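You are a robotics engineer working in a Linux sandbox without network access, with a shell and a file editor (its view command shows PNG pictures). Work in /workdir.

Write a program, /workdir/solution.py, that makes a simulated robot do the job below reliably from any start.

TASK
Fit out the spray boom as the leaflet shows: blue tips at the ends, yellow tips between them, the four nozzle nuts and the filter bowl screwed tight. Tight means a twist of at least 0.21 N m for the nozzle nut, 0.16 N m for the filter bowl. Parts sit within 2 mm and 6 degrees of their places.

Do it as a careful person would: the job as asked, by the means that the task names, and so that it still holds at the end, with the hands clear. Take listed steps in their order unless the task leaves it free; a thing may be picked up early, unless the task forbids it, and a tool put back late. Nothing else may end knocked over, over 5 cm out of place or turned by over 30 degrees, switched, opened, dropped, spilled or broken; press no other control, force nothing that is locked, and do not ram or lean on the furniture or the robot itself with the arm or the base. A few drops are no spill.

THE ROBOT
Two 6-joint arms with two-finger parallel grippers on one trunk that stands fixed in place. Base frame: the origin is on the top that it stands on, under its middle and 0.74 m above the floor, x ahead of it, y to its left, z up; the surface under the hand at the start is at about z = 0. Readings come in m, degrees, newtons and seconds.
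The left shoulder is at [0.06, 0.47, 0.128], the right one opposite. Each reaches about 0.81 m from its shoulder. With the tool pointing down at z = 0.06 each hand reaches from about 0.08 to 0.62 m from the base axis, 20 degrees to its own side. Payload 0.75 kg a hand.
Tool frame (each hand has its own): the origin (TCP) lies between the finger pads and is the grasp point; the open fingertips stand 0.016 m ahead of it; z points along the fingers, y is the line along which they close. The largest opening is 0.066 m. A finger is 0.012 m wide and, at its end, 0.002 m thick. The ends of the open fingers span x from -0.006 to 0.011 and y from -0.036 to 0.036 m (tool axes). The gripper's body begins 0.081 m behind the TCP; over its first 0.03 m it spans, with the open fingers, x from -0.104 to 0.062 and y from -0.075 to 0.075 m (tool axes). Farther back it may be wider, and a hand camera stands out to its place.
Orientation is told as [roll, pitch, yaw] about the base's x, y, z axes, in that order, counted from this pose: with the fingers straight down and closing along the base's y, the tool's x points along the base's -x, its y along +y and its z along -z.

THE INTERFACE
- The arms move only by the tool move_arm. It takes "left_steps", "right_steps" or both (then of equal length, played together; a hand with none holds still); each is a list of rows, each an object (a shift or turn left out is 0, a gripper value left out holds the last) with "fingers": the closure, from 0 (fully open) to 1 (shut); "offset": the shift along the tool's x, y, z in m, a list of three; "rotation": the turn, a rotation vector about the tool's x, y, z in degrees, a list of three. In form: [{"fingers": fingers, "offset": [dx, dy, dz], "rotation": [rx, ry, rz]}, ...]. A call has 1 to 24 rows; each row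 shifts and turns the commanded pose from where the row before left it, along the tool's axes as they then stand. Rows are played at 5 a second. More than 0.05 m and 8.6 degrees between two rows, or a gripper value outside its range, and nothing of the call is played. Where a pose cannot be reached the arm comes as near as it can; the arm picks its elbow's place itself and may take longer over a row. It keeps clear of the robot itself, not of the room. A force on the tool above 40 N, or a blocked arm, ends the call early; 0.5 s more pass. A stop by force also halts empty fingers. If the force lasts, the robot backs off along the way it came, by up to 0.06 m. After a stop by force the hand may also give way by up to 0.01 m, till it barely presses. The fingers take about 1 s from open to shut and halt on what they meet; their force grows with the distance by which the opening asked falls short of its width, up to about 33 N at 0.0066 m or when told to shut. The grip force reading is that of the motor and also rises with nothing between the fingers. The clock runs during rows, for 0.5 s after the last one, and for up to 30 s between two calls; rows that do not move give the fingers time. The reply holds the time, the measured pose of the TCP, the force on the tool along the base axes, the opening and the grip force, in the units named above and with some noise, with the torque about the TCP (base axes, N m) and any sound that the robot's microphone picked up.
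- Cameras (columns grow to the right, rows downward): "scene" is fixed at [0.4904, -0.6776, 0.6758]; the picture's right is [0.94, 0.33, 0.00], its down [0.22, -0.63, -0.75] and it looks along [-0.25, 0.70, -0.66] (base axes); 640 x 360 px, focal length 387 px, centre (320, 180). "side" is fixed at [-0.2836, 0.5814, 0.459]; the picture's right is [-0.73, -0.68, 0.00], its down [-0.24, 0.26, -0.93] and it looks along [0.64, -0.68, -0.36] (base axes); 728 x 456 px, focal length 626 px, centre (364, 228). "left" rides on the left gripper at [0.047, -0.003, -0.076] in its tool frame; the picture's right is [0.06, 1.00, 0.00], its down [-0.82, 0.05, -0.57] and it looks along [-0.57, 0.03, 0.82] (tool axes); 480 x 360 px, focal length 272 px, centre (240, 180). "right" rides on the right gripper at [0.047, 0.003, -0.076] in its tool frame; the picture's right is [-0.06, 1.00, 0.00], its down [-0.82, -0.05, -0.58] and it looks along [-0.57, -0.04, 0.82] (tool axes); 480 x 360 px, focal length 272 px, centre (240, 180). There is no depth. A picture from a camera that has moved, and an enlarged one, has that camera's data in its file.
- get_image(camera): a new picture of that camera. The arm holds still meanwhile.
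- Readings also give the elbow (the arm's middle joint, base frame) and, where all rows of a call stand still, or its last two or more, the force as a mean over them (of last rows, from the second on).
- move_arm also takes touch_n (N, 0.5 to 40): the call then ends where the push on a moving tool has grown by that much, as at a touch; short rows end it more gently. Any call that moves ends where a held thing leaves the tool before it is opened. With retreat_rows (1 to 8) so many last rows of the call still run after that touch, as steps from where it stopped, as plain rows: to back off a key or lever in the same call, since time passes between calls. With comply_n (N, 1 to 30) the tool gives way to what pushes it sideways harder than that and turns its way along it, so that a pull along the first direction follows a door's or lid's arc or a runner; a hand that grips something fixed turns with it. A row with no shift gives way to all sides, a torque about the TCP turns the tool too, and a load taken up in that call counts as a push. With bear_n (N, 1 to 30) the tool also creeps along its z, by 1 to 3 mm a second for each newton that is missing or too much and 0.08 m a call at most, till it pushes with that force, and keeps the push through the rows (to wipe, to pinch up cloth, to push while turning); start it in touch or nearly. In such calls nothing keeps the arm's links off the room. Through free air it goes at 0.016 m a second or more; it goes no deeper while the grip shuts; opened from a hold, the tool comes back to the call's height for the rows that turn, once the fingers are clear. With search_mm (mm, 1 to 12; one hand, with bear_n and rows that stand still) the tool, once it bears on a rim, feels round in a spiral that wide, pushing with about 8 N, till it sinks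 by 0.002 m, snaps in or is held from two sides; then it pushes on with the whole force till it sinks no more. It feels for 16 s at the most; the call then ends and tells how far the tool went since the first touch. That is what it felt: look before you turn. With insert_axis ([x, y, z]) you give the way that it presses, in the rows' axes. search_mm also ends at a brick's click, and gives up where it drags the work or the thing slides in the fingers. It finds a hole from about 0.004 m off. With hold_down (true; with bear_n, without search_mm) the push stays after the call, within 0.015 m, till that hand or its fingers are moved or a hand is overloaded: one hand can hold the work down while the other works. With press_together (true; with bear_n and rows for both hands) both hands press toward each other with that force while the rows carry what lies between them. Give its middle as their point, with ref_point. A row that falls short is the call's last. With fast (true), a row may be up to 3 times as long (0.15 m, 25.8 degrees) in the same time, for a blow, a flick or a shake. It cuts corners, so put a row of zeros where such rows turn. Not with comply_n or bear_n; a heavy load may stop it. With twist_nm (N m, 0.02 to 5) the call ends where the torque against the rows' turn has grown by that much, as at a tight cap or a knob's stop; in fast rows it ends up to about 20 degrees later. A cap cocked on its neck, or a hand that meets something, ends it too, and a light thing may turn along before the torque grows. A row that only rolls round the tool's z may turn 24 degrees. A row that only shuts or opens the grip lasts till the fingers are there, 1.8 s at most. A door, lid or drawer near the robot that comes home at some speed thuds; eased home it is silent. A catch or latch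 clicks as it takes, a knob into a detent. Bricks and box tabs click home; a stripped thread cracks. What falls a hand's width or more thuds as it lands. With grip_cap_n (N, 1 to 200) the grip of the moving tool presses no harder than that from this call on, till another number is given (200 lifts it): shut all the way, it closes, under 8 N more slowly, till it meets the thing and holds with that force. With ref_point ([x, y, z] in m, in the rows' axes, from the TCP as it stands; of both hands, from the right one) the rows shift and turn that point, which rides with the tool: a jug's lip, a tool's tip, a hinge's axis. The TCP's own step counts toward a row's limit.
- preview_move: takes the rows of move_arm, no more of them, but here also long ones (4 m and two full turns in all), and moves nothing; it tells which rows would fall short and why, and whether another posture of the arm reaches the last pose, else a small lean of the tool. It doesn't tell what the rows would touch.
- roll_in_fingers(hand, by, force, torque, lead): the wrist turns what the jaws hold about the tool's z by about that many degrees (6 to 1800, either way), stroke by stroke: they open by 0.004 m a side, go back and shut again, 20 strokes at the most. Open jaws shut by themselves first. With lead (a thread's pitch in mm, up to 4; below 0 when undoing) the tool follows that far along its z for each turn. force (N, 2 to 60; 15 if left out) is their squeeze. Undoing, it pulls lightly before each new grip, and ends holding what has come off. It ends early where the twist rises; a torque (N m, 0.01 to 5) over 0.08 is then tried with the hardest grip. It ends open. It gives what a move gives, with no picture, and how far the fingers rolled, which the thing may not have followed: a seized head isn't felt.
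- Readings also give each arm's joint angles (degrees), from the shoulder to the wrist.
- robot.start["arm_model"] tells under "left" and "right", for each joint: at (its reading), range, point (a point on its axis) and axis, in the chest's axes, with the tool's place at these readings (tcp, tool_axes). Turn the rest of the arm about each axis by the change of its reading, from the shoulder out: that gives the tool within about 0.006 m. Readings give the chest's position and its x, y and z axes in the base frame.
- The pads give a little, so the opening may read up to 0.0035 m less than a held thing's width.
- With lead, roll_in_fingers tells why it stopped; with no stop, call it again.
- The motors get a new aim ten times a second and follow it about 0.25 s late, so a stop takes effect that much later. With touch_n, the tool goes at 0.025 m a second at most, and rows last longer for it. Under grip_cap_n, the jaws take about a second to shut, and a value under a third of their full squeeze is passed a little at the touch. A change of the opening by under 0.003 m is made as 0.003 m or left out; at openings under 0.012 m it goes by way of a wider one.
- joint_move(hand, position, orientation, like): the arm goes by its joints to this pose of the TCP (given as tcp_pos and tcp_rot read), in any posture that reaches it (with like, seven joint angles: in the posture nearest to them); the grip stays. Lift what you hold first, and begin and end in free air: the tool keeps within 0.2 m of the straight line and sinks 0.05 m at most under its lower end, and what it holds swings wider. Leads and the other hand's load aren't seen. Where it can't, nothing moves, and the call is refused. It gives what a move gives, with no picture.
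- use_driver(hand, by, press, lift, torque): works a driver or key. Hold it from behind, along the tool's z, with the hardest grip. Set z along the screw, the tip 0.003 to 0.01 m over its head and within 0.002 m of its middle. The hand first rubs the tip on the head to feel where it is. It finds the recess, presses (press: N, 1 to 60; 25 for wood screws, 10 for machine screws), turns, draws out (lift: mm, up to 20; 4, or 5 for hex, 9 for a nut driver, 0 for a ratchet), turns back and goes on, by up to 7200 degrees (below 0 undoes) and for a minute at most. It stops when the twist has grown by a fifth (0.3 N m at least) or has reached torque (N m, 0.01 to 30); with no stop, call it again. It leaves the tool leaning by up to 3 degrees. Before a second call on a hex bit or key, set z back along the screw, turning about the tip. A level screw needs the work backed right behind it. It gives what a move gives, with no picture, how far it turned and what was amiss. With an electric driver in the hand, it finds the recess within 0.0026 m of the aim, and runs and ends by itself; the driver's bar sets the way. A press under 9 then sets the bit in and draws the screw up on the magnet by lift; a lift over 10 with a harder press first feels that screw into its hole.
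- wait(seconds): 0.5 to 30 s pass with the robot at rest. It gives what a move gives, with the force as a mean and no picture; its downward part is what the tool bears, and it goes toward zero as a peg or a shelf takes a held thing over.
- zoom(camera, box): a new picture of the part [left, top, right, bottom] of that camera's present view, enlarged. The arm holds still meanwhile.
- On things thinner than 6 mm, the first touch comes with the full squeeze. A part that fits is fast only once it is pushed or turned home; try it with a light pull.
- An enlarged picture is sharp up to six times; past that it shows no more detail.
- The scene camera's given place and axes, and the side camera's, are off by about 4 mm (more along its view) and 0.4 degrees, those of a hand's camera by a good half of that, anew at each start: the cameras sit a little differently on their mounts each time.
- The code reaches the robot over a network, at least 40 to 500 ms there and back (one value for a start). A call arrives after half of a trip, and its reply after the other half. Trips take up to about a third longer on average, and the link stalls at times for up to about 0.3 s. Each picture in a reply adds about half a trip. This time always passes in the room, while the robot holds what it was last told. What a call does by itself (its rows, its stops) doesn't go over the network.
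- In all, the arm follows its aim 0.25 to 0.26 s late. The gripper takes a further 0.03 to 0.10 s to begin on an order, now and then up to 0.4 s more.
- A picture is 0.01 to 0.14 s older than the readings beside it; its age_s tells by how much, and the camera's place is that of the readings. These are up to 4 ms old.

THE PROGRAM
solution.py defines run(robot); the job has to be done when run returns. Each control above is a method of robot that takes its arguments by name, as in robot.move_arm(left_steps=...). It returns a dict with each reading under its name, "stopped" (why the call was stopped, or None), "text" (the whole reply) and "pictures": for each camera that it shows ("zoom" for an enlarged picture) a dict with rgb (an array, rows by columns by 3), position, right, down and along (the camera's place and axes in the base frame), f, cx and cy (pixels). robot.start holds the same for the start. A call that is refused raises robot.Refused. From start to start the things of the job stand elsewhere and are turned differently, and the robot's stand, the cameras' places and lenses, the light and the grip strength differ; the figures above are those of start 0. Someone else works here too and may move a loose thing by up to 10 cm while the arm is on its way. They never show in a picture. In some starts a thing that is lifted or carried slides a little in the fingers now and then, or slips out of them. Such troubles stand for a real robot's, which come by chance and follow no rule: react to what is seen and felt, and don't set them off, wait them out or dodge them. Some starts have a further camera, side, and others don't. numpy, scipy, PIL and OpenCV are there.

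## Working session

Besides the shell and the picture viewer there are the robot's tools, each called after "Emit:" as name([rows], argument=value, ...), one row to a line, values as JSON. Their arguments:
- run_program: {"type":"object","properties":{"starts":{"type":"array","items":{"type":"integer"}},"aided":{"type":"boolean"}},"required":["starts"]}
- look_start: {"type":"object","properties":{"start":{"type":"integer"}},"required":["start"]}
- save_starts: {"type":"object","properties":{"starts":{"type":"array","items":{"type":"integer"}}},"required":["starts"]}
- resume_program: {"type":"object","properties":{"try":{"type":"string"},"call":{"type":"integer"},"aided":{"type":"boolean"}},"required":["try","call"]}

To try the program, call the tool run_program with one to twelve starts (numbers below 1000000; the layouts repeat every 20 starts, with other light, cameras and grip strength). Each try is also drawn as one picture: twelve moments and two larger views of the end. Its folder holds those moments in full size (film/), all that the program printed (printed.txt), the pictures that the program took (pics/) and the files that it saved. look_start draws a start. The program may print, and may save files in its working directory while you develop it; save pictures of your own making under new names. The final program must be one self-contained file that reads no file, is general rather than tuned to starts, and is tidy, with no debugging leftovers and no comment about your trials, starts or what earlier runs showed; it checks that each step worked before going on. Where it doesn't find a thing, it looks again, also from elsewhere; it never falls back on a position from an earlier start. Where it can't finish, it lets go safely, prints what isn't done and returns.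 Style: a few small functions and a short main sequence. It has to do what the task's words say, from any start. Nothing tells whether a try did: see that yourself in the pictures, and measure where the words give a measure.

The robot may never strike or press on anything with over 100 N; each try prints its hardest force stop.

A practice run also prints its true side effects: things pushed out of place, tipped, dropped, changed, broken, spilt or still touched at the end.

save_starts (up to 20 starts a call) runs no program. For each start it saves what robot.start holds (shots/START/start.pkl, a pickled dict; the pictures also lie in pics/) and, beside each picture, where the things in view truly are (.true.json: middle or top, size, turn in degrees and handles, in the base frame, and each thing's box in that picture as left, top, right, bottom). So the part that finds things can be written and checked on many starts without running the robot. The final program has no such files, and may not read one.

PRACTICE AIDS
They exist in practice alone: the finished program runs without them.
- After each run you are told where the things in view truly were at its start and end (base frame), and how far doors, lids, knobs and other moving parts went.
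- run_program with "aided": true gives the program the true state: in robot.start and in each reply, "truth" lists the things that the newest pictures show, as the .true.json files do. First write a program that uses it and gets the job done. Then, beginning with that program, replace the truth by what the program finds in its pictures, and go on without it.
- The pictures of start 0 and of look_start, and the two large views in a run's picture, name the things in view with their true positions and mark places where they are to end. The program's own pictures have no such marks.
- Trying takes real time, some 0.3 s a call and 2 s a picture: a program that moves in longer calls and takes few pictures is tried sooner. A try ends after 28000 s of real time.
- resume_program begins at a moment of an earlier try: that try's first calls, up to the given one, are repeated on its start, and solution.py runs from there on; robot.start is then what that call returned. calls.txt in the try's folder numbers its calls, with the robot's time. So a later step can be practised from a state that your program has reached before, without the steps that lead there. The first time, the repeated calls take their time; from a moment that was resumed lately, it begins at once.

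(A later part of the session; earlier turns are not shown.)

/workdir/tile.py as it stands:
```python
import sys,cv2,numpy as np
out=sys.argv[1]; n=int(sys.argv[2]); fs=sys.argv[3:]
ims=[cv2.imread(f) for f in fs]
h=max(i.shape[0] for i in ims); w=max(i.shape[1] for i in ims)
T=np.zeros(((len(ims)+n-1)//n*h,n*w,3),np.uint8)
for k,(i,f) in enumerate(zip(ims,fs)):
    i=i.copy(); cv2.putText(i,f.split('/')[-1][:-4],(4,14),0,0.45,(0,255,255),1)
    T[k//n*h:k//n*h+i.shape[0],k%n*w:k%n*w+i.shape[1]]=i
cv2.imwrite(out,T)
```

Emit:
run_program(starts=[220,221,222,223,224,225,226,228,229,230,231,232], aided=true)

```text
start 220: the program ran to its end; ended at 1640 s after 870 calls; force stops 0; side effects: none; picture: runs/029_start220/film.png
truly, at the start (base frame, m): tip strainer middle [0.521, 0.175, 0.015], turned 32.0 degrees; blue spray tip middle [0.323, -0.364, 0.016], turned -79.0 degrees; tip strainer middle [0.351, 0.1, 0.015], turned -24.0 degrees; yellow spray tip middle [0.304, -0.27, 0.016], turned -78.0 degrees; tip strainer middle [0.437, 0.041, 0.015], turned 9.0 degrees; yellow spray tip middle [0.357, -0.308, 0.016], turned -76.0 degrees; tip strainer middle [0.381, 0.142, 0.015], turned 130.0 degrees; blue spray tip middle [0.347, -0.261, 0.016], turned -81.0 degrees; line filter middle [0.31, -0.039, 0.021], turned -129.0 degrees; nozzle nut middle [0.303, 0.307, 0.01], turned -105.0 degrees; nozzle nut middle [0.449, 0.163, 0.01], turned -73.0 degrees; nozzle nut middle [0.396, 0.094, 0.01], turned -81.0 degrees; nozzle nut middle [0.394, 0.034, 0.01], turned -85.0 degrees; filter bowl middle [0.413, -0.074, 0.018], turned 156.0 degrees; spray boom middle [0.22, -0.05, 0.039], turned -90.0 degrees; strainer board middle [0.31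, 0.14, 0.007], turned -90.0 degrees
truly, at the end (base frame, m): tip strainer middle [0.281, 0.005, 0.015], turned -17.0 degrees; blue spray tip middle [0.323, -0.364, 0.016], turned -79.0 degrees; tip strainer middle [0.205, -0.23, 0.058], turned -66.0 degrees; yellow spray tip middle [0.304, -0.27, 0.016], turned -78.0 degrees; tip strainer middle [0.317, -0.142, 0.015], turned -72.0 degrees; yellow spray tip middle [0.357, -0.308, 0.016], turned -76.0 degrees; tip strainer middle [0.206, 0.129, 0.058], turned 163.0 degrees; blue spray tip middle [0.347, -0.261, 0.016], turned -81.0 degrees; line filter middle [0.31, -0.039, 0.021], turned -129.0 degrees; nozzle nut middle [0.303, 0.307, 0.01], turned -105.0 degrees; nozzle nut middle [0.449, 0.163, 0.01], turned -73.0 degrees; nozzle nut middle [0.396, 0.094, 0.01], turned -81.0 degrees; nozzle nut middle [0.394, 0.034, 0.01], turned -85.0 degrees; filter bowl middle [0.413, -0.074, 0.018], turned 156.0 degrees; spray boom middle [0.22, -0.05, 0.039], turned -90.0 degrees; red spray tip middle [0.314, -0.317, 0.016], turned -78.0 degrees
Setback: the boom is not where it was
Setback: the boom is not where it was
Setback: the boom is not where it was
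Setback: the boom is not where it was
Setback: the boom is not where it was
Setback: the boom is not where it was
Setback: the boom is not where it was
Setback: the boom is not where it was
Setback: the boom is not where it was
Setback: the boom is not where it was
Setback: the boom is not where it was
Setback: the boom is not where it was
Not done: strainer at -60 mm along the boom, strainer at 60 mm along the boom, blue tip at -180 mm along the boom, blue tip at 180 mm along the boom, yellow tip at -60 mm along the boom, yellow tip at 60 mm along the boom, nut at -180 mm along the boom, nut at -60 mm along the boom, nut at 60 mm along the boom, nut at 180 mm along the boom, filter at 0 mm along the boom, bowl at 0 mm along the boom

start 221: the program ran to its end; ended at 1458 s after 777 calls; force stops 0; side effects: none; picture: runs/029_start221/film.png
truly, at the start (base frame, m): tip strainer middle [0.312, -0.077, 0.015], turned -68.0 degrees; blue spray tip middle [0.333, -0.34, 0.016], turned -90.0 degrees; tip strainer middle [0.197, 0.246, 0.015], turned -83.0 degrees; yellow spray tip middle [0.331, -0.244, 0.016], turned -89.0 degrees; tip strainer middle [0.372, 0.292, 0.015], turned -70.0 degrees; yellow spray tip middle [0.376, -0.292, 0.016], turned -87.0 degrees; tip strainer middle [0.486, 0.203, 0.015], turned 90.0 degrees; blue spray tip middle [0.375, -0.244, 0.016], turned -92.0 degrees; line filter middle [0.31, -0.03, 0.021], turned -82.0 degrees; nozzle nut middle [0.278, 0.281, 0.01], turned -39.0 degrees; nozzle nut middle [0.398, 0.164, 0.01], turned -113.0 degrees; nozzle nut middle [0.397, 0.113, 0.01], turned -89.0 degrees; nozzle nut middle [0.395, 0.052, 0.01], turned -100.0 degrees; filter bowl middle [0.386, -0.06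, 0.018], turned 63.0 degrees; strainer board middle [0.31, 0.14, 0.007], turned -90.0 degrees; spray boom middle [0.22, -0.05, 0.039], turned -90.0 degrees
truly, at the end (base frame, m): tip strainer middle [0.142, 0.202, 0.008], turned 103.0 degrees; blue spray tip middle [0.333, -0.34, 0.016], turned -90.0 degrees; tip strainer middle [0.205, 0.13, 0.058], turned -82.0 degrees; yellow spray tip middle [0.331, -0.244, 0.016], turned -89.0 degrees; tip strainer middle [0.206, -0.229, 0.058], turned -84.0 degrees; yellow spray tip middle [0.376, -0.292, 0.016], turned -87.0 degrees; tip strainer middle [0.205, -0.109, 0.058], turned 45.0 degrees; blue spray tip middle [0.375, -0.244, 0.016], turned -92.0 degrees; line filter middle [0.31, -0.03, 0.021], turned -82.0 degrees; nozzle nut middle [0.278, 0.281, 0.01], turned -39.0 degrees; nozzle nut middle [0.398, 0.164, 0.01], turned -113.0 degrees; nozzle nut middle [0.397, 0.113, 0.01], turned -89.0 degrees; nozzle nut middle [0.395, 0.052, 0.01], turned -100.0 degrees; filter bowl middle [0.39, -0.062, 0.018], turned -20.0 degrees; spray boom middle [0.22, -0.05, 0.039], turned -90.0 degrees; red spray tip middle [0.377, -0.34, 0.016], turned -89.0 degrees
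Setback: no loose strainer is in sight
Setback: no loose strainer is in sight
Setback: no loose strainer is in sight
Setback: no loose strainer is in sight
Setback: no loose strainer is in sight
Setback: no strainer is within reach
Setback: no loose strainer is in sight
Setback: no loose strainer is in sight
Setback: no strainer is within reach
Setback: no loose strainer is in sight
Setback: no loose strainer is in sight
Setback: no loose strainer is in sight
Not done: strainer at 60 mm along the boom, blue tip at -180 mm along the boom, blue tip at 180 mm along the boom, yellow tip at -60 mm along the boom, yellow tip at 60 mm along the boom, nut at -180 mm along the boom, nut at -60 mm along the boom, nut at 60 mm along the boom, nut at 180 mm along the boom, filter at 0 mm along the boom, bowl at 0 mm along the boom

start 222: the program ran to its end; ended at 1481 s after 690 calls; force stops 0; side effects: none; picture: runs/029_start222/film.png
truly, at the start (base frame, m): tip strainer middle [0.228, -0.073, 0.015], turned -14.0 degrees; blue spray tip middle [0.193, -0.322, 0.016], turned -90.0 degrees; tip strainer middle [0.249, 0.353, 0.015], turned 64.0 degrees; yellow spray tip middle [0.192, -0.226, 0.016], turned -90.0 degrees; tip strainer middle [0.35, 0.004, 0.015], turned -31.0 degrees; yellow spray tip middle [0.236, -0.274, 0.016], turned -88.0 degrees; tip strainer middle [0.275, -0.048, 0.015], turned 8.0 degrees; blue spray tip middle [0.236, -0.226, 0.016], turned -92.0 degrees; line filter middle [0.234, -0.009, 0.021], turned -66.0 degrees; nozzle nut middle [0.303, 0.274, 0.01], turned -15.0 degrees; nozzle nut middle [0.282, 0.143, 0.01], turned 41.0 degrees; nozzle nut middle [0.295, 0.091, 0.01], turned -90.0 degrees; nozzle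 nut middle [0.343, -0.047, 0.01], turned -1.0 degrees; filter bowl middle [0.295, -0.125, 0.018], turned 142.0 degrees; leaflet middle [0.486, -0.034, 0.133], turned -88.0 degrees; red spray tip middle [0.192, -0.274, 0.016], turned -89.0 degrees
truly, at the end (base frame, m): tip strainer middle [0.105, -0.23, 0.058], turned -28.0 degrees; blue spray tip middle [0.193, -0.322, 0.016], turned -90.0 degrees; tip strainer middle [0.249, 0.353, 0.015], turned 64.0 degrees; yellow spray tip middle [0.192, -0.226, 0.016], turned -90.0 degrees; tip strainer middle [0.35, 0.005, 0.015], turned -28.0 degrees; yellow spray tip middle [0.236, -0.274, 0.016], turned -88.0 degrees; tip strainer middle [0.105, 0.13, 0.058], turned 80.0 degrees; blue spray tip middle [0.236, -0.226, 0.016], turned -92.0 degrees; line filter middle [0.234, -0.009, 0.021], turned -66.0 degrees; nozzle nut middle [0.303, 0.274, 0.01], turned -15.0 degrees; nozzle nut middle [0.282, 0.143, 0.01], turned 41.0 degrees; nozzle nut middle [0.295, 0.091, 0.01], turned -90.0 degrees; nozzle nut middle [0.343, -0.047, 0.01], turned -1.0 degrees; filter bowl middle [0.295, -0.125, 0.018], turned 142.0 degrees; spray boom middle [0.12, -0.05, 0.039], turned -90.0 degrees; screw tin middle [0.413, 0.464, 0.032], turned -87.0 degrees
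Setback: the boom is not where it was
Setback: the boom is not where it was
Setback: the boom is not where it was
Setback: the boom is not where it was
Setback: the boom is not where it was
Setback: the boom is not where it was
Setback: the boom is not where it was
Setback: the boom is not where it was
Setback: the boom is not where it was
Setback: the boom is not where it was
Setback: the boom is not where it was
Setback: the boom is not where it was
Not done: strainer at -60 mm along the boom, strainer at 60 mm along the boom, blue tip at -180 mm along the boom, blue tip at 180 mm along the boom, yellow tip at -60 mm along the boom, yellow tip at 60 mm along the boom, nut at -180 mm along the boom, nut at -60 mm along the boom, nut at 60 mm along the boom, nut at 180 mm along the boom, filter at 0 mm along the boom, bowl at 0 mm along the boom

start 223: the program ran to its end; ended at 3277 s after 1829 calls; force stops 4, the hardest at 50 N; side effects: none; picture: runs/029_start223/film.png
truly, at the start (base frame, m): tip strainer middle [0.386, -0.001, 0.015], turned 147.0 degrees; blue spray tip middle [0.263, -0.311, 0.016], turned -103.0 degrees; tip strainer middle [0.274, -0.013, 0.015], turned -164.0 degrees; yellow spray tip middle [0.283, -0.218, 0.016], turned -102.0 degrees; tip strainer middle [0.375, -0.062, 0.015], turned -115.0 degrees; yellow spray tip middle [0.316, -0.274, 0.016], turned -100.0 degrees; tip strainer middle [0.159, 0.328, 0.015], turned 148.0 degrees; blue spray tip middle [0.326, -0.227, 0.016], turned -105.0 degrees; line filter middle [0.227, 0.007, 0.021], turned -103.0 degrees; nozzle nut middle [0.385, 0.259, 0.01], turned -37.0 degrees; nozzle nut middle [0.341, 0.173, 0.01], turned -75.0 degrees; nozzle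 nut middle [0.385, 0.11, 0.01], turned -86.0 degrees; nozzle nut middle [0.329, 0.006, 0.01], turned -79.0 degrees; filter bowl middle [0.317, -0.07, 0.018], turned -98.0 degrees; leaflet middle [0.526, -0.039, 0.133], turned -90.0 degrees; spray boom middle [0.17, -0.05, 0.039], turned -90.0 degrees
truly, at the end (base frame, m): tip strainer middle [0.155, 0.01, 0.058], turned -138.0 degrees; blue spray tip middle [0.155, -0.23, 0.079], turned -115.0 degrees; tip strainer middle [0.155, -0.23, 0.058], turned -159.0 degrees; yellow spray tip middle [0.069, 0.02, 0.008], turned -76.0 degrees; tip strainer middle [0.155, -0.11, 0.058], turned -113.0 degrees; yellow spray tip middle [0.155, -0.11, 0.078], turned -146.0 degrees; tip strainer middle [0.155, 0.13, 0.058], turned -160.0 degrees; blue spray tip middle [0.155, 0.129, 0.079], turned 50.0 degrees; line filter middle [0.228, 0.006, 0.021], turned -100.0 degrees; nozzle nut middle [0.155, -0.11, 0.075], turned 82.0 degrees; nozzle nut middle [0.155, 0.13, 0.075], turned -95.0 degrees; nozzle nut middle [0.386, 0.112, 0.01], turned -88.0 degrees; nozzle nut middle [0.155, -0.23, 0.075], turned -81.0 degrees; filter bowl middle [0.317, -0.07, 0.018], turned -98.0 degrees; spray boom middle [0.17, -0.05, 0.039], turned -90.0 degrees; red spray tip middle [0.305, -0.321, 0.016], turned -103.0 degrees
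Setback: the boom is not where it was
Setback: the blue tip has left its place
Setback: no loose blue tip is in sight
Setback: no loose blue tip is in sight
Setback: the left arm was stopped: stopped in row 1 (left hand): the force on the tool passed its limit at 40 N (the readings are from after the stop); the commanded pose is now the measured one
Setback: the blue tip has left its place
Setback: the yellow tip has left its place
Setback: the right arm was stopped: stopped in row 6 (right hand): the force on the tool passed its limit at 42 N (the readings are from after the stop); the commanded pose is now the measured one
Setback: the yellow tip has left its place
Setback: the left arm was stopped: stopped in row 7 (left hand): the force on the tool passed its limit at 40 N (the readings are from after the stop); the commanded pose is now the measured one
Setback: the left arm was stopped: stopped in row 6 (left hand): the force on the tool passed its limit at 50 N (the readings are from after the stop); the commanded pose is now the measured one
Setback: no loose yellow tip is in sight
Not done: yellow tip at 60 mm along the boom, nut at -180 mm along the boom, nut at -60 mm along the boom, nut at 60 mm along the boom, nut at 180 mm along the boom, filter at 0 mm along the boom, bowl at 0 mm along the boom

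start 224: the program ran to its end; ended at 2197 s after 1730 calls; force stops 0; side effects: none; picture: runs/029_start224/film.png
truly, at the start (base frame, m): tip strainer middle [0.203, 0.276, 0.015], turned -29.0 degrees; blue spray tip middle [0.305, -0.336, 0.016], turned -86.0 degrees; tip strainer middle [0.318, 0.006, 0.015], turned 166.0 degrees; yellow spray tip middle [0.298, -0.24, 0.016], turned -86.0 degrees; tip strainer middle [0.348, -0.115, 0.015], turned -41.0 degrees; yellow spray tip middle [0.345, -0.285, 0.016], turned -84.0 degrees; tip strainer middle [0.513, 0.256, 0.015], turned -38.0 degrees; blue spray tip middle [0.342, -0.237, 0.016], turned -88.0 degrees; line filter middle [0.356, 0.009, 0.021], turned 15.0 degrees; nozzle nut middle [0.421, 0.205, 0.01], turned -98.0 degrees; nozzle nut middle [0.427, 0.144, 0.01], turned -108.0 degrees; nozzle nut middle [0.406, 0.071, 0.01], turned -76.0 degrees; nozzle nut middle [0.398, -0.06, 0.01], turned 34.0 degrees; filter bowl middle [0.347, -0.166, 0.025], turned -106.0 degrees; spray boom middle [0.22, -0.05, 0.039], turned -90.0 degrees; strainer board middle [0.31, 0.14, 0.007], turned -90.0 degrees
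truly, at the end (base frame, m): tip strainer middle [0.205, 0.129, 0.058], turned -44.0 degrees; blue spray tip middle [0.205, -0.23, 0.078], turned -99.0 degrees; tip strainer middle [0.205, -0.23, 0.058], turned 162.0 degrees; yellow spray tip middle [0.205, -0.11, 0.078], turned -82.0 degrees; tip strainer middle [0.205, -0.11, 0.058], turned -112.0 degrees; yellow spray tip middle [0.205, 0.009, 0.078], turned -91.0 degrees; blue spray tip middle [0.204, 0.129, 0.078], turned -103.0 degrees; line filter middle [0.205, -0.05, 0.065], turned 14.0 degrees; nozzle nut middle [0.205, 0.13, 0.069], turned -151.0 degrees; nozzle nut middle [0.205, 0.01, 0.069], turned 66.0 degrees; nozzle nut middle [0.205, -0.11, 0.069], turned -138.0 degrees; nozzle nut middle [0.205, -0.23, 0.069], turned 26.0 degrees; filter bowl middle [0.205, -0.05, 0.065], turned -100.0 degrees; red spray tip middle [0.349, -0.332, 0.016], turned -86.0 degrees; red spray tip middle [0.302, -0.288, 0.016], turned -85.0 degrees; tip board middle [0.323, -0.286, 0.005], turned -86.0 degrees
The boom is fitted out.

start 225: the program ran to its end; ended at 2353 s after 1784 calls; force stops 0; side effects: none; picture: runs/029_start225/film.png
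truly, at the start (base frame, m): tip strainer middle [0.151, 0.238, 0.015], turned 85.0 degrees; blue spray tip middle [0.314, -0.339, 0.016], turned -93.0 degrees; tip strainer middle [0.391, 0.163, 0.015], turned 15.0 degrees; yellow spray tip middle [0.319, -0.243, 0.016], turned -93.0 degrees; tip strainer middle [0.145, 0.318, 0.015], turned 151.0 degrees; yellow spray tip middle [0.361, -0.293, 0.016], turned -91.0 degrees; tip strainer middle [0.31, -0.083, 0.015], turned 66.0 degrees; blue spray tip middle [0.363, -0.245, 0.016], turned -96.0 degrees; line filter middle [0.361, -0.056, 0.021], turned -108.0 degrees; nozzle nut middle [0.414, 0.282, 0.01], turned -73.0 degrees; nozzle nut middle [0.449, 0.176, 0.01], turned 7.0 degrees; nozzle nut middle [0.407, 0.106, 0.01], turned -39.0 degrees; nozzle nut middle [0.409, -0.062, 0.01], turned 151.0 degrees; filter bowl middle [0.345, -0.137, 0.018], turned -14.0 degrees; strainer board middle [0.31, 0.14, 0.007], turned -90.0 degrees; spray boom middle [0.22, -0.05, 0.039], turned -90.0 degrees
truly, at the end (base frame, m): tip strainer middle [0.205, 0.129, 0.058], turned 85.0 degrees; blue spray tip middle [0.204, -0.23, 0.078], turned -110.0 degrees; tip strainer middle [0.205, 0.009, 0.058], turned 14.0 degrees; yellow spray tip middle [0.205, 0.01, 0.078], turned -95.0 degrees; tip strainer middle [0.205, -0.11, 0.058], turned -149.0 degrees; yellow spray tip middle [0.204, -0.11, 0.078], turned -97.0 degrees; tip strainer middle [0.205, -0.23, 0.058], turned 79.0 degrees; blue spray tip middle [0.205, 0.129, 0.078], turned -87.0 degrees; line filter middle [0.205, -0.05, 0.065], turned -107.0 degrees; nozzle nut middle [0.205, 0.01, 0.069], turned -142.0 degrees; nozzle nut middle [0.205, -0.11, 0.069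], turned 30.0 degrees; nozzle nut middle [0.205, 0.13, 0.069], turned -60.0 degrees; nozzle nut middle [0.205, -0.23, 0.069], turned 143.0 degrees; filter bowl middle [0.205, -0.05, 0.065], turned 145.0 degrees; red spray tip middle [0.358, -0.341, 0.016], turned -93.0 degrees; red spray tip middle [0.316, -0.291, 0.016], turned -92.0 degrees
The boom is fitted out.

start 226: the program ran to its end; ended at 2128 s after 1691 calls; force stops 0; side effects: none; picture: runs/029_start226/film.png
truly, at the start (base frame, m): tip strainer middle [0.362, 0.221, 0.015], turned -21.0 degrees; blue spray tip middle [0.273, -0.312, 0.016], turned -82.0 degrees; tip strainer middle [0.365, 0.303, 0.015], turned 113.0 degrees; yellow spray tip middle [0.259, -0.217, 0.016], turned -81.0 degrees; tip strainer middle [0.33, -0.122, 0.015], turned 120.0 degrees; yellow spray tip middle [0.309, -0.258, 0.016], turned -79.0 degrees; tip strainer middle [0.371, -0.005, 0.015], turned 170.0 degrees; blue spray tip middle [0.302, -0.211, 0.016], turned -84.0 degrees; line filter middle [0.249, -0.053, 0.021], turned -117.0 degrees; nozzle nut middle [0.424, 0.322, 0.01], turned -161.0 degrees; nozzle nut middle [0.384, 0.152, 0.01], turned -80.0 degrees; nozzle nut middle [0.331, 0.158, 0.01], turned 32.0 degrees; nozzle nut middle [0.372, 0.062, 0.01], turned -114.0 degrees; filter bowl middle [0.351, -0.063, 0.025], turned -113.0 degrees; leaflet middle [0.538, -0.045, 0.133], turned -87.0 degrees; strainer board middle [0.26, 0.19, 0.007], turned -90.0 degrees
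truly, at the end (base frame, m): tip strainer middle [0.155, -0.06, 0.058], turned -23.0 degrees; blue spray tip middle [0.155, -0.18, 0.078], turned -83.0 degrees; tip strainer middle [0.155, 0.179, 0.058], turned 112.0 degrees; yellow spray tip middle [0.154, -0.06, 0.078], turned -81.0 degrees; tip strainer middle [0.155, -0.18, 0.058], turned 90.0 degrees; yellow spray tip middle [0.155, 0.059, 0.078], turned -82.0 degrees; tip strainer middle [0.155, 0.06, 0.058], turned 110.0 degrees; blue spray tip middle [0.155, 0.18, 0.078], turned -90.0 degrees; line filter middle [0.154, 0.0, 0.065], turned -117.0 degrees; nozzle nut middle [0.155, 0.18, 0.069], turned -167.0 degrees; nozzle nut middle [0.155, 0.06, 0.069], turned -145.0 degrees; nozzle nut middle [0.155, -0.18, 0.069], turned 11.0 degrees; nozzle nut middle [0.155, -0.06, 0.069], turned -129.0 degrees; filter bowl middle [0.155, 0.0, 0.065], turned -109.0 degrees; red spray tip middle [0.317, -0.306, 0.016], turned -82.0 degrees; red spray tip middle [0.266, -0.265, 0.016], turned -81.0 degrees
The boom is fitted out.

start 228: the program ran to its end; ended at 3261 s after 1580 calls; force stops 0; side effects: none; picture: runs/029_start228/film.png
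truly, at the start (base frame, m): tip strainer middle [0.212, 0.297, 0.015], turned 116.0 degrees; blue spray tip middle [0.307, -0.352, 0.016], turned -68.0 degrees; tip strainer middle [0.394, 0.253, 0.015], turned 97.0 degrees; yellow spray tip middle [0.271, -0.263, 0.016], turned -68.0 degrees; tip strainer middle [0.334, -0.142, 0.015], turned -105.0 degrees; yellow spray tip middle [0.329, -0.291, 0.016], turned -66.0 degrees; tip strainer middle [0.39, -0.115, 0.015], turned 127.0 degrees; blue spray tip middle [0.311, -0.246, 0.016], turned -70.0 degrees; line filter middle [0.272, -0.001, 0.021], turned 119.0 degrees; nozzle nut middle [0.427, 0.175, 0.01], turned -95.0 degrees; nozzle nut middle [0.36, 0.151, 0.01], turned -105.0 degrees; nozzle nut middle [0.343, 0.085, 0.01], turned -105.0 degrees; nozzle nut middle [0.308, -0.072, 0.01], turned -108.0 degrees; filter bowl middle [0.247, -0.064, 0.025], turned -73.0 degrees; strainer board middle [0.26, 0.14, 0.007], turned -90.0 degrees; red spray tip middle [0.289, -0.307, 0.016], turned -67.0 degrees
truly, at the end (base frame, m): tip strainer middle [0.156, 0.01, 0.058], turned -169.0 degrees; blue spray tip middle [0.156, -0.229, 0.079], turned -101.0 degrees; tip strainer middle [0.156, 0.13, 0.058], turned 100.0 degrees; yellow spray tip middle [0.155, -0.109, 0.079], turned -69.0 degrees; tip strainer middle [0.155, -0.229, 0.058], turned -110.0 degrees; yellow spray tip middle [0.156, 0.01, 0.079], turned -83.0 degrees; tip strainer middle [0.155, -0.109, 0.058], turned -69.0 degrees; blue spray tip middle [0.213, 0.257, 0.008], turned 14.0 degrees; line filter middle [0.272, -0.001, 0.021], turned 119.0 degrees; nozzle nut middle [0.427, 0.175, 0.01], turned -95.0 degrees; nozzle nut middle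 [0.362, 0.15, 0.01], turned -106.0 degrees; nozzle nut middle [0.343, 0.085, 0.01], turned -105.0 degrees; nozzle nut middle [0.155, -0.23, 0.075], turned -125.0 degrees; filter bowl middle [0.247, -0.064, 0.025], turned -73.0 degrees; strainer board middle [0.26, 0.14, 0.007], turned -90.0 degrees; red spray tip middle [0.347, -0.335, 0.016], turned -68.0 degrees
Setback: the boom is not where it was
Setback: the blue tip has left its place
Setback: no loose blue tip is in sight
Setback: no blue tip could be taken
Setback: no blue tip could be taken
Setback: no loose blue tip is in sight
Setback: no blue tip could be taken
Setback: no blue tip could be taken
Setback: no blue tip could be taken
Setback: no blue tip could be taken
Setback: no blue tip could be taken
Setback: no loose blue tip is in sight
Not done: blue tip at 180 mm along the boom, nut at -180 mm along the boom, nut at -60 mm along the boom, nut at 60 mm along the boom, nut at 180 mm along the boom, filter at 0 mm along the boom, bowl at 0 mm along the boom

start 229: the program ran to its end; ended at 2671 s after 1872 calls; force stops 0; side effects: none; picture: runs/029_start229/film.png
truly, at the start (base frame, m): tip strainer middle [0.097, 0.293, 0.015], turned 124.0 degrees; blue spray tip middle [0.326, -0.266, 0.016], turned -72.0 degrees; tip strainer middle [0.333, -0.001, 0.015], turned 116.0 degrees; yellow spray tip middle [0.295, -0.175, 0.016], turned -71.0 degrees; tip strainer middle [0.233, -0.148, 0.015], turned -173.0 degrees; yellow spray tip middle [0.352, -0.207, 0.016], turned -69.0 degrees; tip strainer middle [0.29, 0.362, 0.015], turned 40.0 degrees; blue spray tip middle [0.337, -0.161, 0.016], turned -74.0 degrees; line filter middle [0.228, 0.051, 0.021],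 turned -176.0 degrees; nozzle nut middle [0.398, 0.207, 0.01], turned -82.0 degrees; nozzle nut middle [0.338, 0.221, 0.01], turned -114.0 degrees; nozzle nut middle [0.379, 0.133, 0.01], turned -31.0 degrees; nozzle nut middle [0.367, 0.067, 0.01], turned 57.0 degrees; filter bowl middle [0.361, -0.052, 0.025], turned -105.0 degrees; spray boom middle [0.17, 0.0, 0.039], turned -90.0 degrees; leaflet middle [0.526, -0.099, 0.133], turned -93.0 degrees
truly, at the end (base frame, m): tip strainer middle [0.155, 0.059, 0.058], turned -158.0 degrees; tip strainer middle [0.155, -0.06, 0.058], turned 154.0 degrees; yellow spray tip middle [0.155, 0.059, 0.078], turned -83.0 degrees; yellow spray tip middle [0.155, -0.06, 0.078], turned -54.0 degrees; tip strainer middle [0.155, 0.18, 0.058], turned 38.0 degrees; blue spray tip middle [0.155, 0.18, 0.078], turned -81.0 degrees; line filter middle [0.155, -0.001, 0.065], turned -177.0 degrees; nozzle nut middle [0.155, 0.18, 0.069], turned -58.0 degrees; nozzle nut middle [0.155, -0.18, 0.069], turned -107.0 degrees; nozzle nut middle [0.155, 0.06, 0.069], turned -8.0 degrees; nozzle nut middle [0.155, -0.06, 0.069], turned 141.0 degrees; filter bowl middle [0.155, 0.0, 0.065], turned -96.0 degrees; screw tin middle [0.463, 0.514, 0.032], turned -87.0 degrees; red spray tip middle [0.366, -0.253, 0.016], turned -72.0 degrees; red spray tip middle [0.309, -0.222, 0.016], turned -71.0 degrees; tip board middle [0.33, -0.215, 0.005], turned -71.0 degrees
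Setback: the strainer is not on its place
Setback: the strainer does not go into its place
Setback: no loose strainer is in sight
The boom is fitted out.

start 230: the program ran to its end; ended at 2683 s after 1964 calls; force stops 0; side effects: none; picture: runs/029_start230/film.png
truly, at the start (base frame, m): tip strainer middle [0.282, -0.116, 0.015], turned -156.0 degrees; blue spray tip middle [0.295, -0.338, 0.016], turned -89.0 degrees; tip strainer middle [0.227, 0.303, 0.015], turned 163.0 degrees; yellow spray tip middle [0.293, -0.242, 0.016], turned -89.0 degrees; tip strainer middle [0.311, 0.064, 0.019], turned -10.0 degrees; yellow spray tip middle [0.338, -0.289, 0.016], turned -87.0 degrees; tip strainer middle [0.212, 0.182, 0.015], turned -5.0 degrees; blue spray tip middle [0.337, -0.241, 0.016], turned -91.0 degrees; line filter middle [0.344, -0.076, 0.021], turned 20.0 degrees; nozzle nut middle [0.5, 0.237, 0.01], turned -149.0 degrees; nozzle nut middle [0.433, 0.14, 0.01], turned -64.0 degrees; nozzle nut middle [0.392, 0.078, 0.01], turned -96.0 degrees; nozzle nut middle [0.418, 0.013, 0.01], turned -100.0 degrees; filter bowl middle [0.395, -0.121, 0.018], turned 92.0 degrees; strainer board middle [0.32, 0.135, 0.007], turned -97.0 degrees; red spray tip middle [0.294, -0.29, 0.016], turned -88.0 degrees
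truly, at the end (base frame, m): tip strainer middle [0.205, -0.229, 0.058], turned -157.0 degrees; blue spray tip middle [0.204, 0.13, 0.078], turned -97.0 degrees; yellow spray tip middle [0.205, -0.109, 0.078], turned -84.0 degrees; tip strainer middle [0.205, -0.109, 0.058], turned -10.0 degrees; yellow spray tip middle [0.204, 0.01, 0.078], turned -79.0 degrees; tip strainer middle [0.205, 0.01, 0.058], turned -66.0 degrees; blue spray tip middle [0.205, -0.23, 0.078], turned -96.0 degrees; line filter middle [0.205, -0.049, 0.065], turned 19.0 degrees; nozzle nut middle [0.205, -0.11, 0.069], turned -139.0 degrees; nozzle nut middle [0.205, 0.13, 0.069], turned -41.0 degrees; nozzle nut middle [0.205, -0.23, 0.069], turned -87.0 degrees; nozzle nut middle [0.205, 0.01, 0.069], turned -106.0 degrees; filter bowl middle [0.395, -0.121, 0.018], turned 92.0 degrees; spray boom middle [0.22, -0.05, 0.039], turned -90.0 degrees; strainer board middle [0.32, 0.135, 0.007], turned -97.0 degrees; red spray tip middle [0.338, -0.337, 0.016], turned -89.0 degrees
Setback: no loose strainer is in sight
Setback: no loose bowl is in sight
Setback: no loose bowl is in sight
Setback: no loose bowl is in sight
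Setback: no loose bowl is in sight
Setback: no loose bowl is in sight
Setback: no loose bowl is in sight
Setback: no loose bowl is in sight
Setback: no loose bowl is in sight
Setback: no loose bowl is in sight
Setback: no loose bowl is in sight
Setback: no loose bowl is in sight
Not done: bowl at 0 mm along the boom

start 231: the program ran to its end; ended at 2385 s after 1796 calls; force stops 0; side effects: none; picture: runs/029_start231/film.png
truly, at the start (base frame, m): tip strainer middle [0.505, 0.212, 0.015], turned 130.0 degrees; blue spray tip middle [0.354, -0.37, 0.016], turned -86.0 degrees; tip strainer middle [0.466, -0.134, 0.015], turned 170.0 degrees; yellow spray tip middle [0.347, -0.274, 0.016], turned -86.0 degrees; tip strainer middle [0.385, 0.266, 0.015], turned 17.0 degrees; yellow spray tip middle [0.395, -0.319, 0.016], turned -84.0 degrees; tip strainer middle [0.458, 0.236, 0.015], turned 9.0 degrees; blue spray tip middle [0.391, -0.271, 0.016], turned -88.0 degrees; line filter middle [0.38, -0.059, 0.021], turned -68.0 degrees; nozzle nut middle [0.295, 0.261, 0.01], turned 51.0 degrees; nozzle nut middle [0.453, 0.137, 0.01], turned -87.0 degrees; nozzle nut middle [0.459, 0.045, 0.01], turned -4.0 degrees; nozzle nut middle [0.465, -0.024, 0.01], turned -112.0 degrees; filter bowl middle [0.379, -0.14, 0.018], turned 78.0 degrees; spray boom middle [0.27, -0.1, 0.039], turned -90.0 degrees; strainer board middle [0.36, 0.09, 0.007], turned -90.0 degrees
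truly, at the end (base frame, m): tip strainer middle [0.255, -0.16, 0.058], turned 114.0 degrees; blue spray tip middle [0.255, -0.28, 0.078], turned -84.0 degrees; tip strainer middle [0.255, -0.28, 0.058], turned 95.0 degrees; yellow spray tip middle [0.255, -0.04, 0.078], turned -85.0 degrees; tip strainer middle [0.255, 0.079, 0.058], turned 18.0 degrees; yellow spray tip middle [0.255, -0.16, 0.078], turned -83.0 degrees; tip strainer middle [0.255, -0.04, 0.058], turned 22.0 degrees; blue spray tip middle [0.255, 0.08, 0.078], turned -106.0 degrees; line filter middle [0.255, -0.1, 0.065], turned -68.0 degrees; nozzle nut middle [0.255, -0.28, 0.069], turned 22.0 degrees; nozzle nut middle [0.255, 0.08, 0.069], turned -131.0 degrees; nozzle nut middle [0.255, -0.16, 0.069], turned -23.0 degrees; nozzle nut middle [0.255, -0.04, 0.069], turned -134.0 degrees; filter bowl middle [0.255, -0.1, 0.065], turned -173.0 degrees; red spray tip middle [0.351, -0.322, 0.016], turned -85.0 degrees; red spray tip middle [0.398, -0.367, 0.016], turned -86.0 degrees
Setback: no loose nut is in sight
The boom is fitted out.

start 232: the program ran to its end; ended at 1921 s after 1190 calls; force stops 0; side effects: none; picture: runs/029_start232/film.png
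truly, at the start (base frame, m): tip strainer middle [0.313, 0.118, 0.015], turned -74.0 degrees; blue spray tip middle [0.336, -0.325, 0.016], turned -85.0 degrees; tip strainer middle [0.271, -0.048, 0.015], turned 18.0 degrees; yellow spray tip middle [0.327, -0.23, 0.016], turned -84.0 degrees; tip strainer middle [0.289, 0.287, 0.015], turned -90.0 degrees; yellow spray tip middle [0.375, -0.273, 0.016], turned -82.0 degrees; tip strainer middle [0.25, 0.238, 0.015], turned 178.0 degrees; blue spray tip middle [0.371, -0.225, 0.016], turned -87.0 degrees; line filter middle [0.298, -0.161, 0.021], turned -84.0 degrees; nozzle nut middle [0.345, 0.21, 0.01], turned -69.0 degrees; nozzle nut middle [0.398, 0.105, 0.01], turned -115.0 degrees; nozzle nut middle [0.346, 0.041, 0.01], turned -106.0 degrees; nozzle nut middle [0.35, -0.128, 0.01], turned -10.0 degrees; filter bowl middle [0.24, -0.175, 0.025], turned -101.0 degrees; leaflet middle [0.548, -0.111, 0.133], turned -91.0 degrees; strainer board middle [0.26, 0.09, 0.007], turned -90.0 degrees
truly, at the end (base frame, m): tip strainer middle [0.155, -0.16, 0.058], turned -63.0 degrees; blue spray tip middle [0.155, -0.279, 0.079], turned -85.0 degrees; tip strainer middle [0.155, -0.28, 0.058], turned 26.0 degrees; yellow spray tip middle [0.155, -0.16, 0.079], turned -55.0 degrees; tip strainer middle [0.155, 0.079, 0.058], turned -90.0 degrees; yellow spray tip middle [0.155, -0.039, 0.079], turned -82.0 degrees; tip strainer middle [0.155, -0.04, 0.058], turned 177.0 degrees; blue spray tip middle [0.155, 0.079, 0.079], turned -85.0 degrees; line filter middle [0.298, -0.161, 0.021], turned -84.0 degrees; nozzle nut middle [0.345, 0.21, 0.01], turned -69.0 degrees; nozzle nut middle [0.398, 0.105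, 0.01], turned -115.0 degrees; nozzle nut middle [0.346, 0.041, 0.01], turned -106.0 degrees; nozzle nut middle [0.35, -0.127, 0.01], turned -9.0 degrees; filter bowl middle [0.24, -0.175, 0.025], turned -101.0 degrees; spray boom middle [0.17, -0.1, 0.039], turned -90.0 degrees; red spray tip middle [0.331, -0.278, 0.016], turned -83.0 degrees
Setback: the boom is not where it was
Setback: the boom is not where it was
Setback: the boom is not where it was
Setback: the boom is not where it was
Setback: the boom is not where it was
Setback: the boom is not where it was
Setback: the boom is not where it was
Setback: the boom is not where it was
Setback: the boom is not where it was
Setback: the boom is not where it was
Setback: the boom is not where it was
Setback: the boom is not where it was
Not done: nut at -180 mm along the boom, nut at -60 mm along the boom, nut at 60 mm along the boom, nut at 180 mm along the boom, filter at 0 mm along the boom, bowl at 0 mm along the boom
```

```bash
cd /workdir/runs; grep TEXT 029_start224/log.txt | cut -c1-150 | tail -n +16 | head; for s in 220 222 232; do echo == $s; n=$(grep -n ">>> Setback" 029_start$s/log.txt | head -1 | cut -d: -f1); sed -n "$((n-7)),$((n+6))p" 029_start$s/log.txt | grep -v survey | cut -c1-190; done
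```

```text
[1] TEXT right_joint angles: [12.1, -25.4, 0.0, 120.2, 0.5, 85.0, 11.8]
[1] TEXT right_elbow: [-0.013, -0.4861, 0.425]
[1] TEXT right joints allow a turn about the tool's z of: [160.0, -180.0]
[1] TEXT chest position: [0.0, -0.0001, 0.1282]
[1] TEXT chest axes: [[1.0, 0.0, 0.0], [0.0, 1.0, 0.0], [0.0, 0.0, 1.0]]
[2] TEXT left joints allow a turn about the tool's z of: [240.0, -100.0]
[6] TEXT left_mean force: [4.05, -10.97, 1.18]
[6] TEXT right_mean force: [3.58, 1.45, 0.76]
== 220
[268]  plan strainer right 0.2 [275.  -0.  26.] tilt 0 merit 1.00 0/0/0
[275]  plan strainer right 0.2 [290.6   1.3  26.9] tilt 0 merit 0.79 -15/0/0
[279]    fit pick [-1.3 -1.3  2.9] [0. 0. 0.] 0.94 137 d43 [289.2  -0.    3.8] truth [281.   5.] foot 0 tilt 0
[281]    fit pick [ 0.1 -0.2  0.3] [0. 0. 0.] 0.94 143 d44 [289.3  -0.3   4.1] truth [281.   5.] foot 0 tilt 0
[286]    sink 47.4->40.5 (to 40.1) off [-0.4  0.1] F 5.1->5.1 lim 6 bend 1.0 steps 4 -15/-0/0
[290]    hold [-0.9  1.  34.3] axis [-0.1 -2.3] refit [ 0.  -0.1  0.5] [-0.2 -2.1] 0.45/61 0.83/112 w17.8 d45 est [290.8   0.6  33.4] 1.9 truth [282.   6.] foot 30 tilt 1
[294]    fit localise [ 0.8 -1.2  1.4] [ 1.  -0.1 -1.9] 0.29 124 d46
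[294] >>> Setback: the boom is not where it was
[306]    sink 16.0->3.4 (to -7.9) off [0.6 0.5] F 3.4->11.2 lim 5 bend 3.4 steps 8 -14/-0/-2
[337] ===== put strainer -60 clock 503.8
[341]    fit localise [-0.2 -0.7  1.5] [ 0.6 -0.3 -1. ] 0.15 50 d47
[341] >>> Setback: the boom is not where it was
== 222
[75]    fit localise [-0.6  0.6  0.8] [-0.3 -0.3 -0. ] 0.68 127 d5 d6
[75]    offset [ 0.3 -1.4 75.6] tilt 1.2
[87]    sink 75.6->63.2 (to 56.0) off [0.4 0.3] F 4.5->15.2 lim 8 bend 7.6 steps 12 0/4/2
[89]    hold [-1.7  0.1 33.6] axis [-0.3  0.1] refit [-0.8  0.2  0.2] [-4.4 -0.6] 0.37/43 0.67/80 w16.5 d7 est [ 116.2 -230.    62.7] 4.8 truth [ 107. -230.] foot 61 tilt 7
[89]    fit localise [-2.7 -0.2  1. ] [-0.1 -0.4 -0.9] 0.73 131 d8 d9
[89]    offset [ 3.6  0.6 61.7] tilt 5.2
[92]    fit localise [ 2.4  1.4 -0.5] [-0.9  0.5  0.5] 0.26 52 d10
[92] >>> Setback: the boom is not where it was
[108]    sink 14.0->-1.9 (to -9.7) off [-0.3  1.2] F 5.3->12.0 lim 5 bend 8.1 steps 12 1/-1/1
[138] ===== put strainer -180 clock 253.1
[142]    fit localise [ 0.9  0.7 -1.6] [-0.5  0.6  0. ] 0.82 74 d11
[143]    fit localise [-0.1  0.3  0.6] [-0.2  0.1 -0.1] 0.77 108 d12 d13
[143]   height strainer [ 0.1 -0.2 42.6] 0.42 share 0.00 False d14 truth [228. -73.] foot 0 tilt 0
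== 232
[424]  plan blue tip right 0.2 [ 365.5 -230.8   22.2] tilt 0 merit 0.81 0/0/0
[428]  plan blue tip right 0.0 [ 370.8 -224.    19.1] tilt 0 merit 0.90 0/0/0
[432]    fit pick [-0.   0.5  0.7] [0. 0. 0.] 0.96 86 d69 [ 370.8 -223.4    3.8] truth [ 371. -225.] foot 6 tilt 0
[434]    fit pick [-0.3  0.1  0.3] [0. 0. 0.] 0.97 93 d70 [ 370.5 -223.3    4.1] truth [ 371. -225.] foot 6 tilt 0
[439]    sink 37.6->29.9 (to 30.1) off [-0.4  0.5] F 4.2->5.1 lim 6 bend 0.4 steps 4 -0/0/-0
[443]    hold [-0.7 -0.3 25.5] axis [ 0.2 -0.1] refit [ 0.2  0.2 -0.1] [ 0.3 -0.1] 0.93/50 0.98/53 w10.5 d71 est [ 371.2 -224.3   34.6] 0.1 truth [ 371. -226.] foot 36 tilt 0
[447]    fit localise [-0.4  0.5  1.9] [ 0.1  0.1 -0.2] 0.22 34 d72
[447] >>> Setback: the boom is not where it was
[459]    sink 16.3->3.8 (to -7.9) off [0.3 0.4] F 5.1->12.3 lim 5 bend 3.5 steps 8 -0/-0/0
[490] ===== put blue tip -180 clock 632.9
[494]    fit localise [0.8 0.6 1.9] [ 0.1 -0.  -0.7] 0.34 28 d73
[495]    fit localise [-0.4  0.2  1. ] [-0.2  0.  -0.2] 0.34 59 d74 d75
[495]   height blue tip [ 0.3 -0.  73.3] 0.07 share 0.98 False d76 truth [ 336. -325.] foot 6 tilt 0
```

```bash
cd /workdir/runs; python3 ../tile.py /workdir/v/a.png 3 029_start220/d046.jpg 029_start220/d047.jpg 029_start232/d072.jpg 029_start232/d076.jpg 029_start222/d009.jpg 029_start222/d010.jpg; for s in 220 222 232; do echo == $s; grep "^\[[0-9]*\] boom" 029_start$s/log.txt | cut -c1-330;  grep "localise" 029_start$s/log.txt | awk '{printf "%s ", $0}' | sed 's/   fit localise//g; s/ d[0-9]*//g' | cut -c1-1500; echo; done
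```

```text
== 220
[19] boom [202.6 -55.9   0. ] [0.  0.  1.5] [(array([-1.1,  0.5, -0.5,  2.3,  2.4,  1.7]), array([ 1.4, -4.5,  3.5]), array([-0.1,  0.9, -0.1])), (array([-0.3, -0.8,  0.5, -0.1, -0.7,  1.8]), array([-2.3, -0.5, -1.2]), array([-0.6,  1.6, -2.9]))]
[98]  [-1.3  1.4  1.8] [-0.3  0.5 -0.4] 0.72 115 [105]  [ 0.6 -0.2 -0. ] [0.1 0.3 0.2] 0.72 147 [121]  [-1.8  0.5  0.3] [-0.4 -0.6 -0.6] 0.76 91 [122]  [-0.1  0.3  0.3] [-0.2 -0.  -0.1] 0.75 124 [151]  [ 0.  -0.3 -0.1] [0.2 0.  0.1] 0.78 80 [152]  [-0.3  0.2  0.4] [-0.2  0.1 -0.2] 0.77 118 [174]  [ 2.6 -2.   2.7] [1.1 0.6 0.3] 0.80 131 [182]  [ 0.7 -0.   0.8] [-0.1  0.6  0.2] 0.77 135 [185]  [-0.6 -0.5 -0.4] [-0.1 -0.7 -0.2] 0.85 164 [190]  [-0.1  0.4  0.7] [-0.3  0.7  0.2] 0.81 154 [200]  [-0.4 -0.4 -0.4] [ 0.2 -0.2  0.1] 0.76 91 [204]  [-0.4 -0.5 -0.5] [ 0.2 -0.7  0. ] 0.86 96 [205]  [-0.2 -0.1  0.4] [ 0.1 -0.   0.1] 0.80 127 [234]  [ 0.3 -0.2 -0.4] [-0.1 -0.1 -0. ] 0.86 82 [235]  [-0.2 -0.1  0.5] [0.1 0.1 0.1] 0.79 114 [294]  [ 0.8 -1.2  1.4] [ 1.  -0.1 -1.9] 0.29 124 [341]  [-0.2 -0.7  1.5] [ 0.6 -0.3 -1. ] 0.15 50 [371]  [-0.8 -1.2  0.5] [ 0.9  0.1 -1.6] 0.22 72 [402]  [ 0.8 -1.   1.3] [ 1.  -0.1 -2. ] 0.31 97 [403]  [0.2 0.1 0.1] [-0.  0.  0.] 0.25 106 [434]  [-0.9 -0.6 -0.6] [ 0.2 -0.1 -0.4] 0.32 108 [435]  [0.  0.  0.1] [-0.   0.1 -0. ] 0.27 122 [465]  [ 0.1 -0.3  0.3] [ 0.1 -0.  -0. ] 0.39 131 [466]  [0. 0. 0.] [-0.  0. -0.] 0.31 143 [532]  [-0.4  0.3 -1. ] [-0.1 -0.4 -0. ] 0.43 172 [539]  [0.4 0.1 0.8] [-0.1  0.1  0.1] 0.27 125 [583]  [ 0.3 -0.1  0.9] [0.1 0.3 0. ] 0.34 109 [584]  [0.  0.  0.1] [-0.  0. -0.] 0.27 119 [615]  [ 0. -0. -0.] [0.1 0.  0. ] 0.36 121 [616]  [ 0.   0.2 -0. ] [-0.1  0.  -0. ] 0.30 138 [638]  [ 0.1  0.1 -0.6] [-0.2 -0.1  0. ] 0.39 163 [644]  

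== 222
[18] boom [105.  -50.6   0. ] [0.  0.  3.2] [(array([ 0.8,  0.5, -0.4, -2.5,  0.8,  3.1]), array([-3.5, -1.7,  1.1]), array([-0.6, -4.5, -0.3])), (array([-1.4, -0.2, -0.2,  2.2, -0. ,  0.8]), array([ 0.7, -0.1,  0.1]), array([ 0.1, -0.5, -3.7]))]
[63]  [-3.4 -0.9  1.8] [ 0.1 -0.1  0.2] 0.69 103 [75]  [-0.6  0.6  0.8] [-0.3 -0.3 -0. ] 0.68 127 [89]  [-2.7 -0.2  1. ] [-0.1 -0.4 -0.9] 0.73 131 [92]  [ 2.4  1.4 -0.5] [-0.9  0.5  0.5] 0.26 52 [142]  [ 0.9  0.7 -1.6] [-0.5  0.6  0. ] 0.82 74 [143]  [-0.1  0.3  0.6] [-0.2  0.1 -0.1] 0.77 108 [164]  [2.  0.5 0.2] [-0.1  0.2  0.6] 0.80 137 [172]  [-0.  -0.6  0.1] [ 0.3 -0.1  0.2] 0.75 150 [182]  [-1.2  0.4  0.8] [-0.4  0.4 -0.7] 0.70 122 [185]  [ 1.3  0.1 -0.8] [0.  0.  0.3] 0.79 151 [192]  [ 0.2 -0.2  0.7] [0.2 0.3 0.1] 0.72 142 [203]  [-1.2  0.2  0.3] [-0.3 -0.  -0.4] 0.77 102 [207]  [-0.5  0.5 -0.8] [ 0.  -0.7 -0.1] 0.79 92 [208]  [-0.2  0.1  0.4] [-0.1  0.  -0.1] 0.78 128 [240]  [0.  0.5 0.6] [-0.1  0.1  0.1] 0.79 70 [241]  [-0.1  0.1  0.5] [-0.1  0.  -0.1] 0.79 110 [267]  [ 2.2 -0.5  2. ] [ 0.6 -0.3  0.1] 0.76 140 [274]  [-0.   0.1  0.2] [-0.1 -0.   0.1] 0.75 165 [289]  [-1.7 -0.6 -0. ] [0.2 0.1 0.8] 0.78 122 [290]  [-0.2 -0.2  0.3] [0.1 0.  0.1] 0.75 152 [317]  [ 0.4 -0.1  0.4] [ 0.1  0.1 -0.1] 0.77 98 [318]  [-0.1 -0.2  0.1] [0.1 0.1 0.1] 0.78 138 [353]  [-0.6  1.8  0.2] [-0.5  0.3 -0.7] 0.20 82 [401]  [-0.8 -0.3  0.9] [ 0.2  0.1 -0.3] 0.18 62 [433]  [-0.2 -0.7  0.9] [ 0.4  0.1 -0.5] 0.20 68 [466]  [-0.3 -0.3 -0.1] [ 0.5  0.  -0.5] 0.22 76 [497]  [-0.3 -0.2  0.9] [ 0.2  0.4 -0.4] 0.18 62 [529]  [-0.2 -0.2  0.7] [ 0.3  0.1 -0.6] 0.20 65 [562]  [-0.2 -0.5  1.3] [ 0.3 -0.  -0.5] 0.23 77 [593]  [-0.2 -0.1  1.2] [ 0.1  0.2 -0.6] 0.22 73 [625]  [-0.4 -0.5  1.1] [ 0.2  0.  -0.

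== 232
[37] boom [150.8 -95.9   0. ] [ 0.   0.  -1.9] [(array([ 1.5,  0.1,  0.1, -3.1, -0.9, -0.6]), array([-0.7,  0.5, -1.5]), array([ 3.9, -1. , -0.7])), (array([ 0.9,  1.4, -0.7, -2. ,  1.3,  1.4]), array([-1.4,  3.3,  1.8]), array([ 1. , -1.2,  3.1]))]
[82]  [5.  0.6 3.3] [-0.7  1.  -0.6] 0.80 107 [91]  [0.2 0.2 0.5] [ 0.1  0.9 -0.2] 0.82 159 [109]  [-1.7  0.1 -0.3] [-0.6 -1.3 -0.4] 0.77 92 [110]  [-0.4  0.3  0.5] [-0.2 -0.  -0.1] 0.75 127 [142]  [-0.2  0.3 -0.8] [ 0.1 -0.1  0.1] 0.78 72 [143]  [-0.1  0.2  0.4] [-0.1  0.  -0.1] 0.78 109 [168]  [-2.1  0.   0.3] [ 0. -0.  0.] 0.83 153 [175]  [-0.4 -0.3  0.5] [ 0.  -0.1  0. ] 0.74 146 [189]  [-0.9 -0.4  0.1] [0.3 0.4 0.8] 0.82 87 [190]  [-0.2 -0.2  0.5] [0.2 0.1 0.1] 0.80 124 [220]  [ 0.3 -0.1 -0.6] [-0.1 -0.  -0.1] 0.84 92 [221]  [-0.1 -0.3  0.4] [0.2 0.1 0.1] 0.80 127 [281]  [-3.6 -0.9 -1.5] [0.6 0.3 0.9] 0.56 216 [288]  [ 0.2  0.1 -0. ] [ 0.   0.3 -0.1] 0.61 284 [299]  [-0.6  0.  -0.4] [ 0.1 -0.1  0.1] 0.56 184 [303]  [ 0.6 -0.6 -0. ] [ 0.1 -0.4 -0. ] 0.57 173 [304]  [ 0.  -0.3  0. ] [0.1 0.1 0. ] 0.52 226 [330]  [-0.2  0.3  0.1] [-0. -0. -0.] 0.61 173 [331]  [-0.  -0.   0.2] [-0.  0. -0.] 0.55 223 [356]  [ 5.6  0.3 -0.4] [-0.7  0.  -0.7] 0.68 301 [365]  [-0.6  0.3 -0.1] [-0.1 -0.3 -0.1] 0.73 370 [378]  [ 0.  -0.2 -0.1] [0. 0. 0.] 0.68 257 [388]  [-5.  0. -2.] [-0.4 -0.4  0.2] 0.67 198 [389]  [ 0.   0.5 -0.1] [-0.2  0.2  0.1] 0.60 245 [423]  [-0.7 -0.4  0.6] [ 0.2 -0.4  0.1] 0.67 184 [424]  [-0.2  0.2 -0. ] [-0.1 -0.   0. ] 0.61 243 [447]  [-0.4  0.5  1.9] [ 0.1  0.1 -0.2] 0.22 34 [494]  [0.8 0.6 1.9] [ 0.1 -0.  -0.7] 0.34 28 [495]  [-0.4  0.2  1. ] [-0.2  0.  -0.2] 0.34 59 [519]  [ 7.7 -0.3 -0.1] [-0.1  1.   0.1] 0.76 116 [527]  [-0.3  0.3  1.2] [-0.   0.7 -0.3] 0.78 171 [
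```

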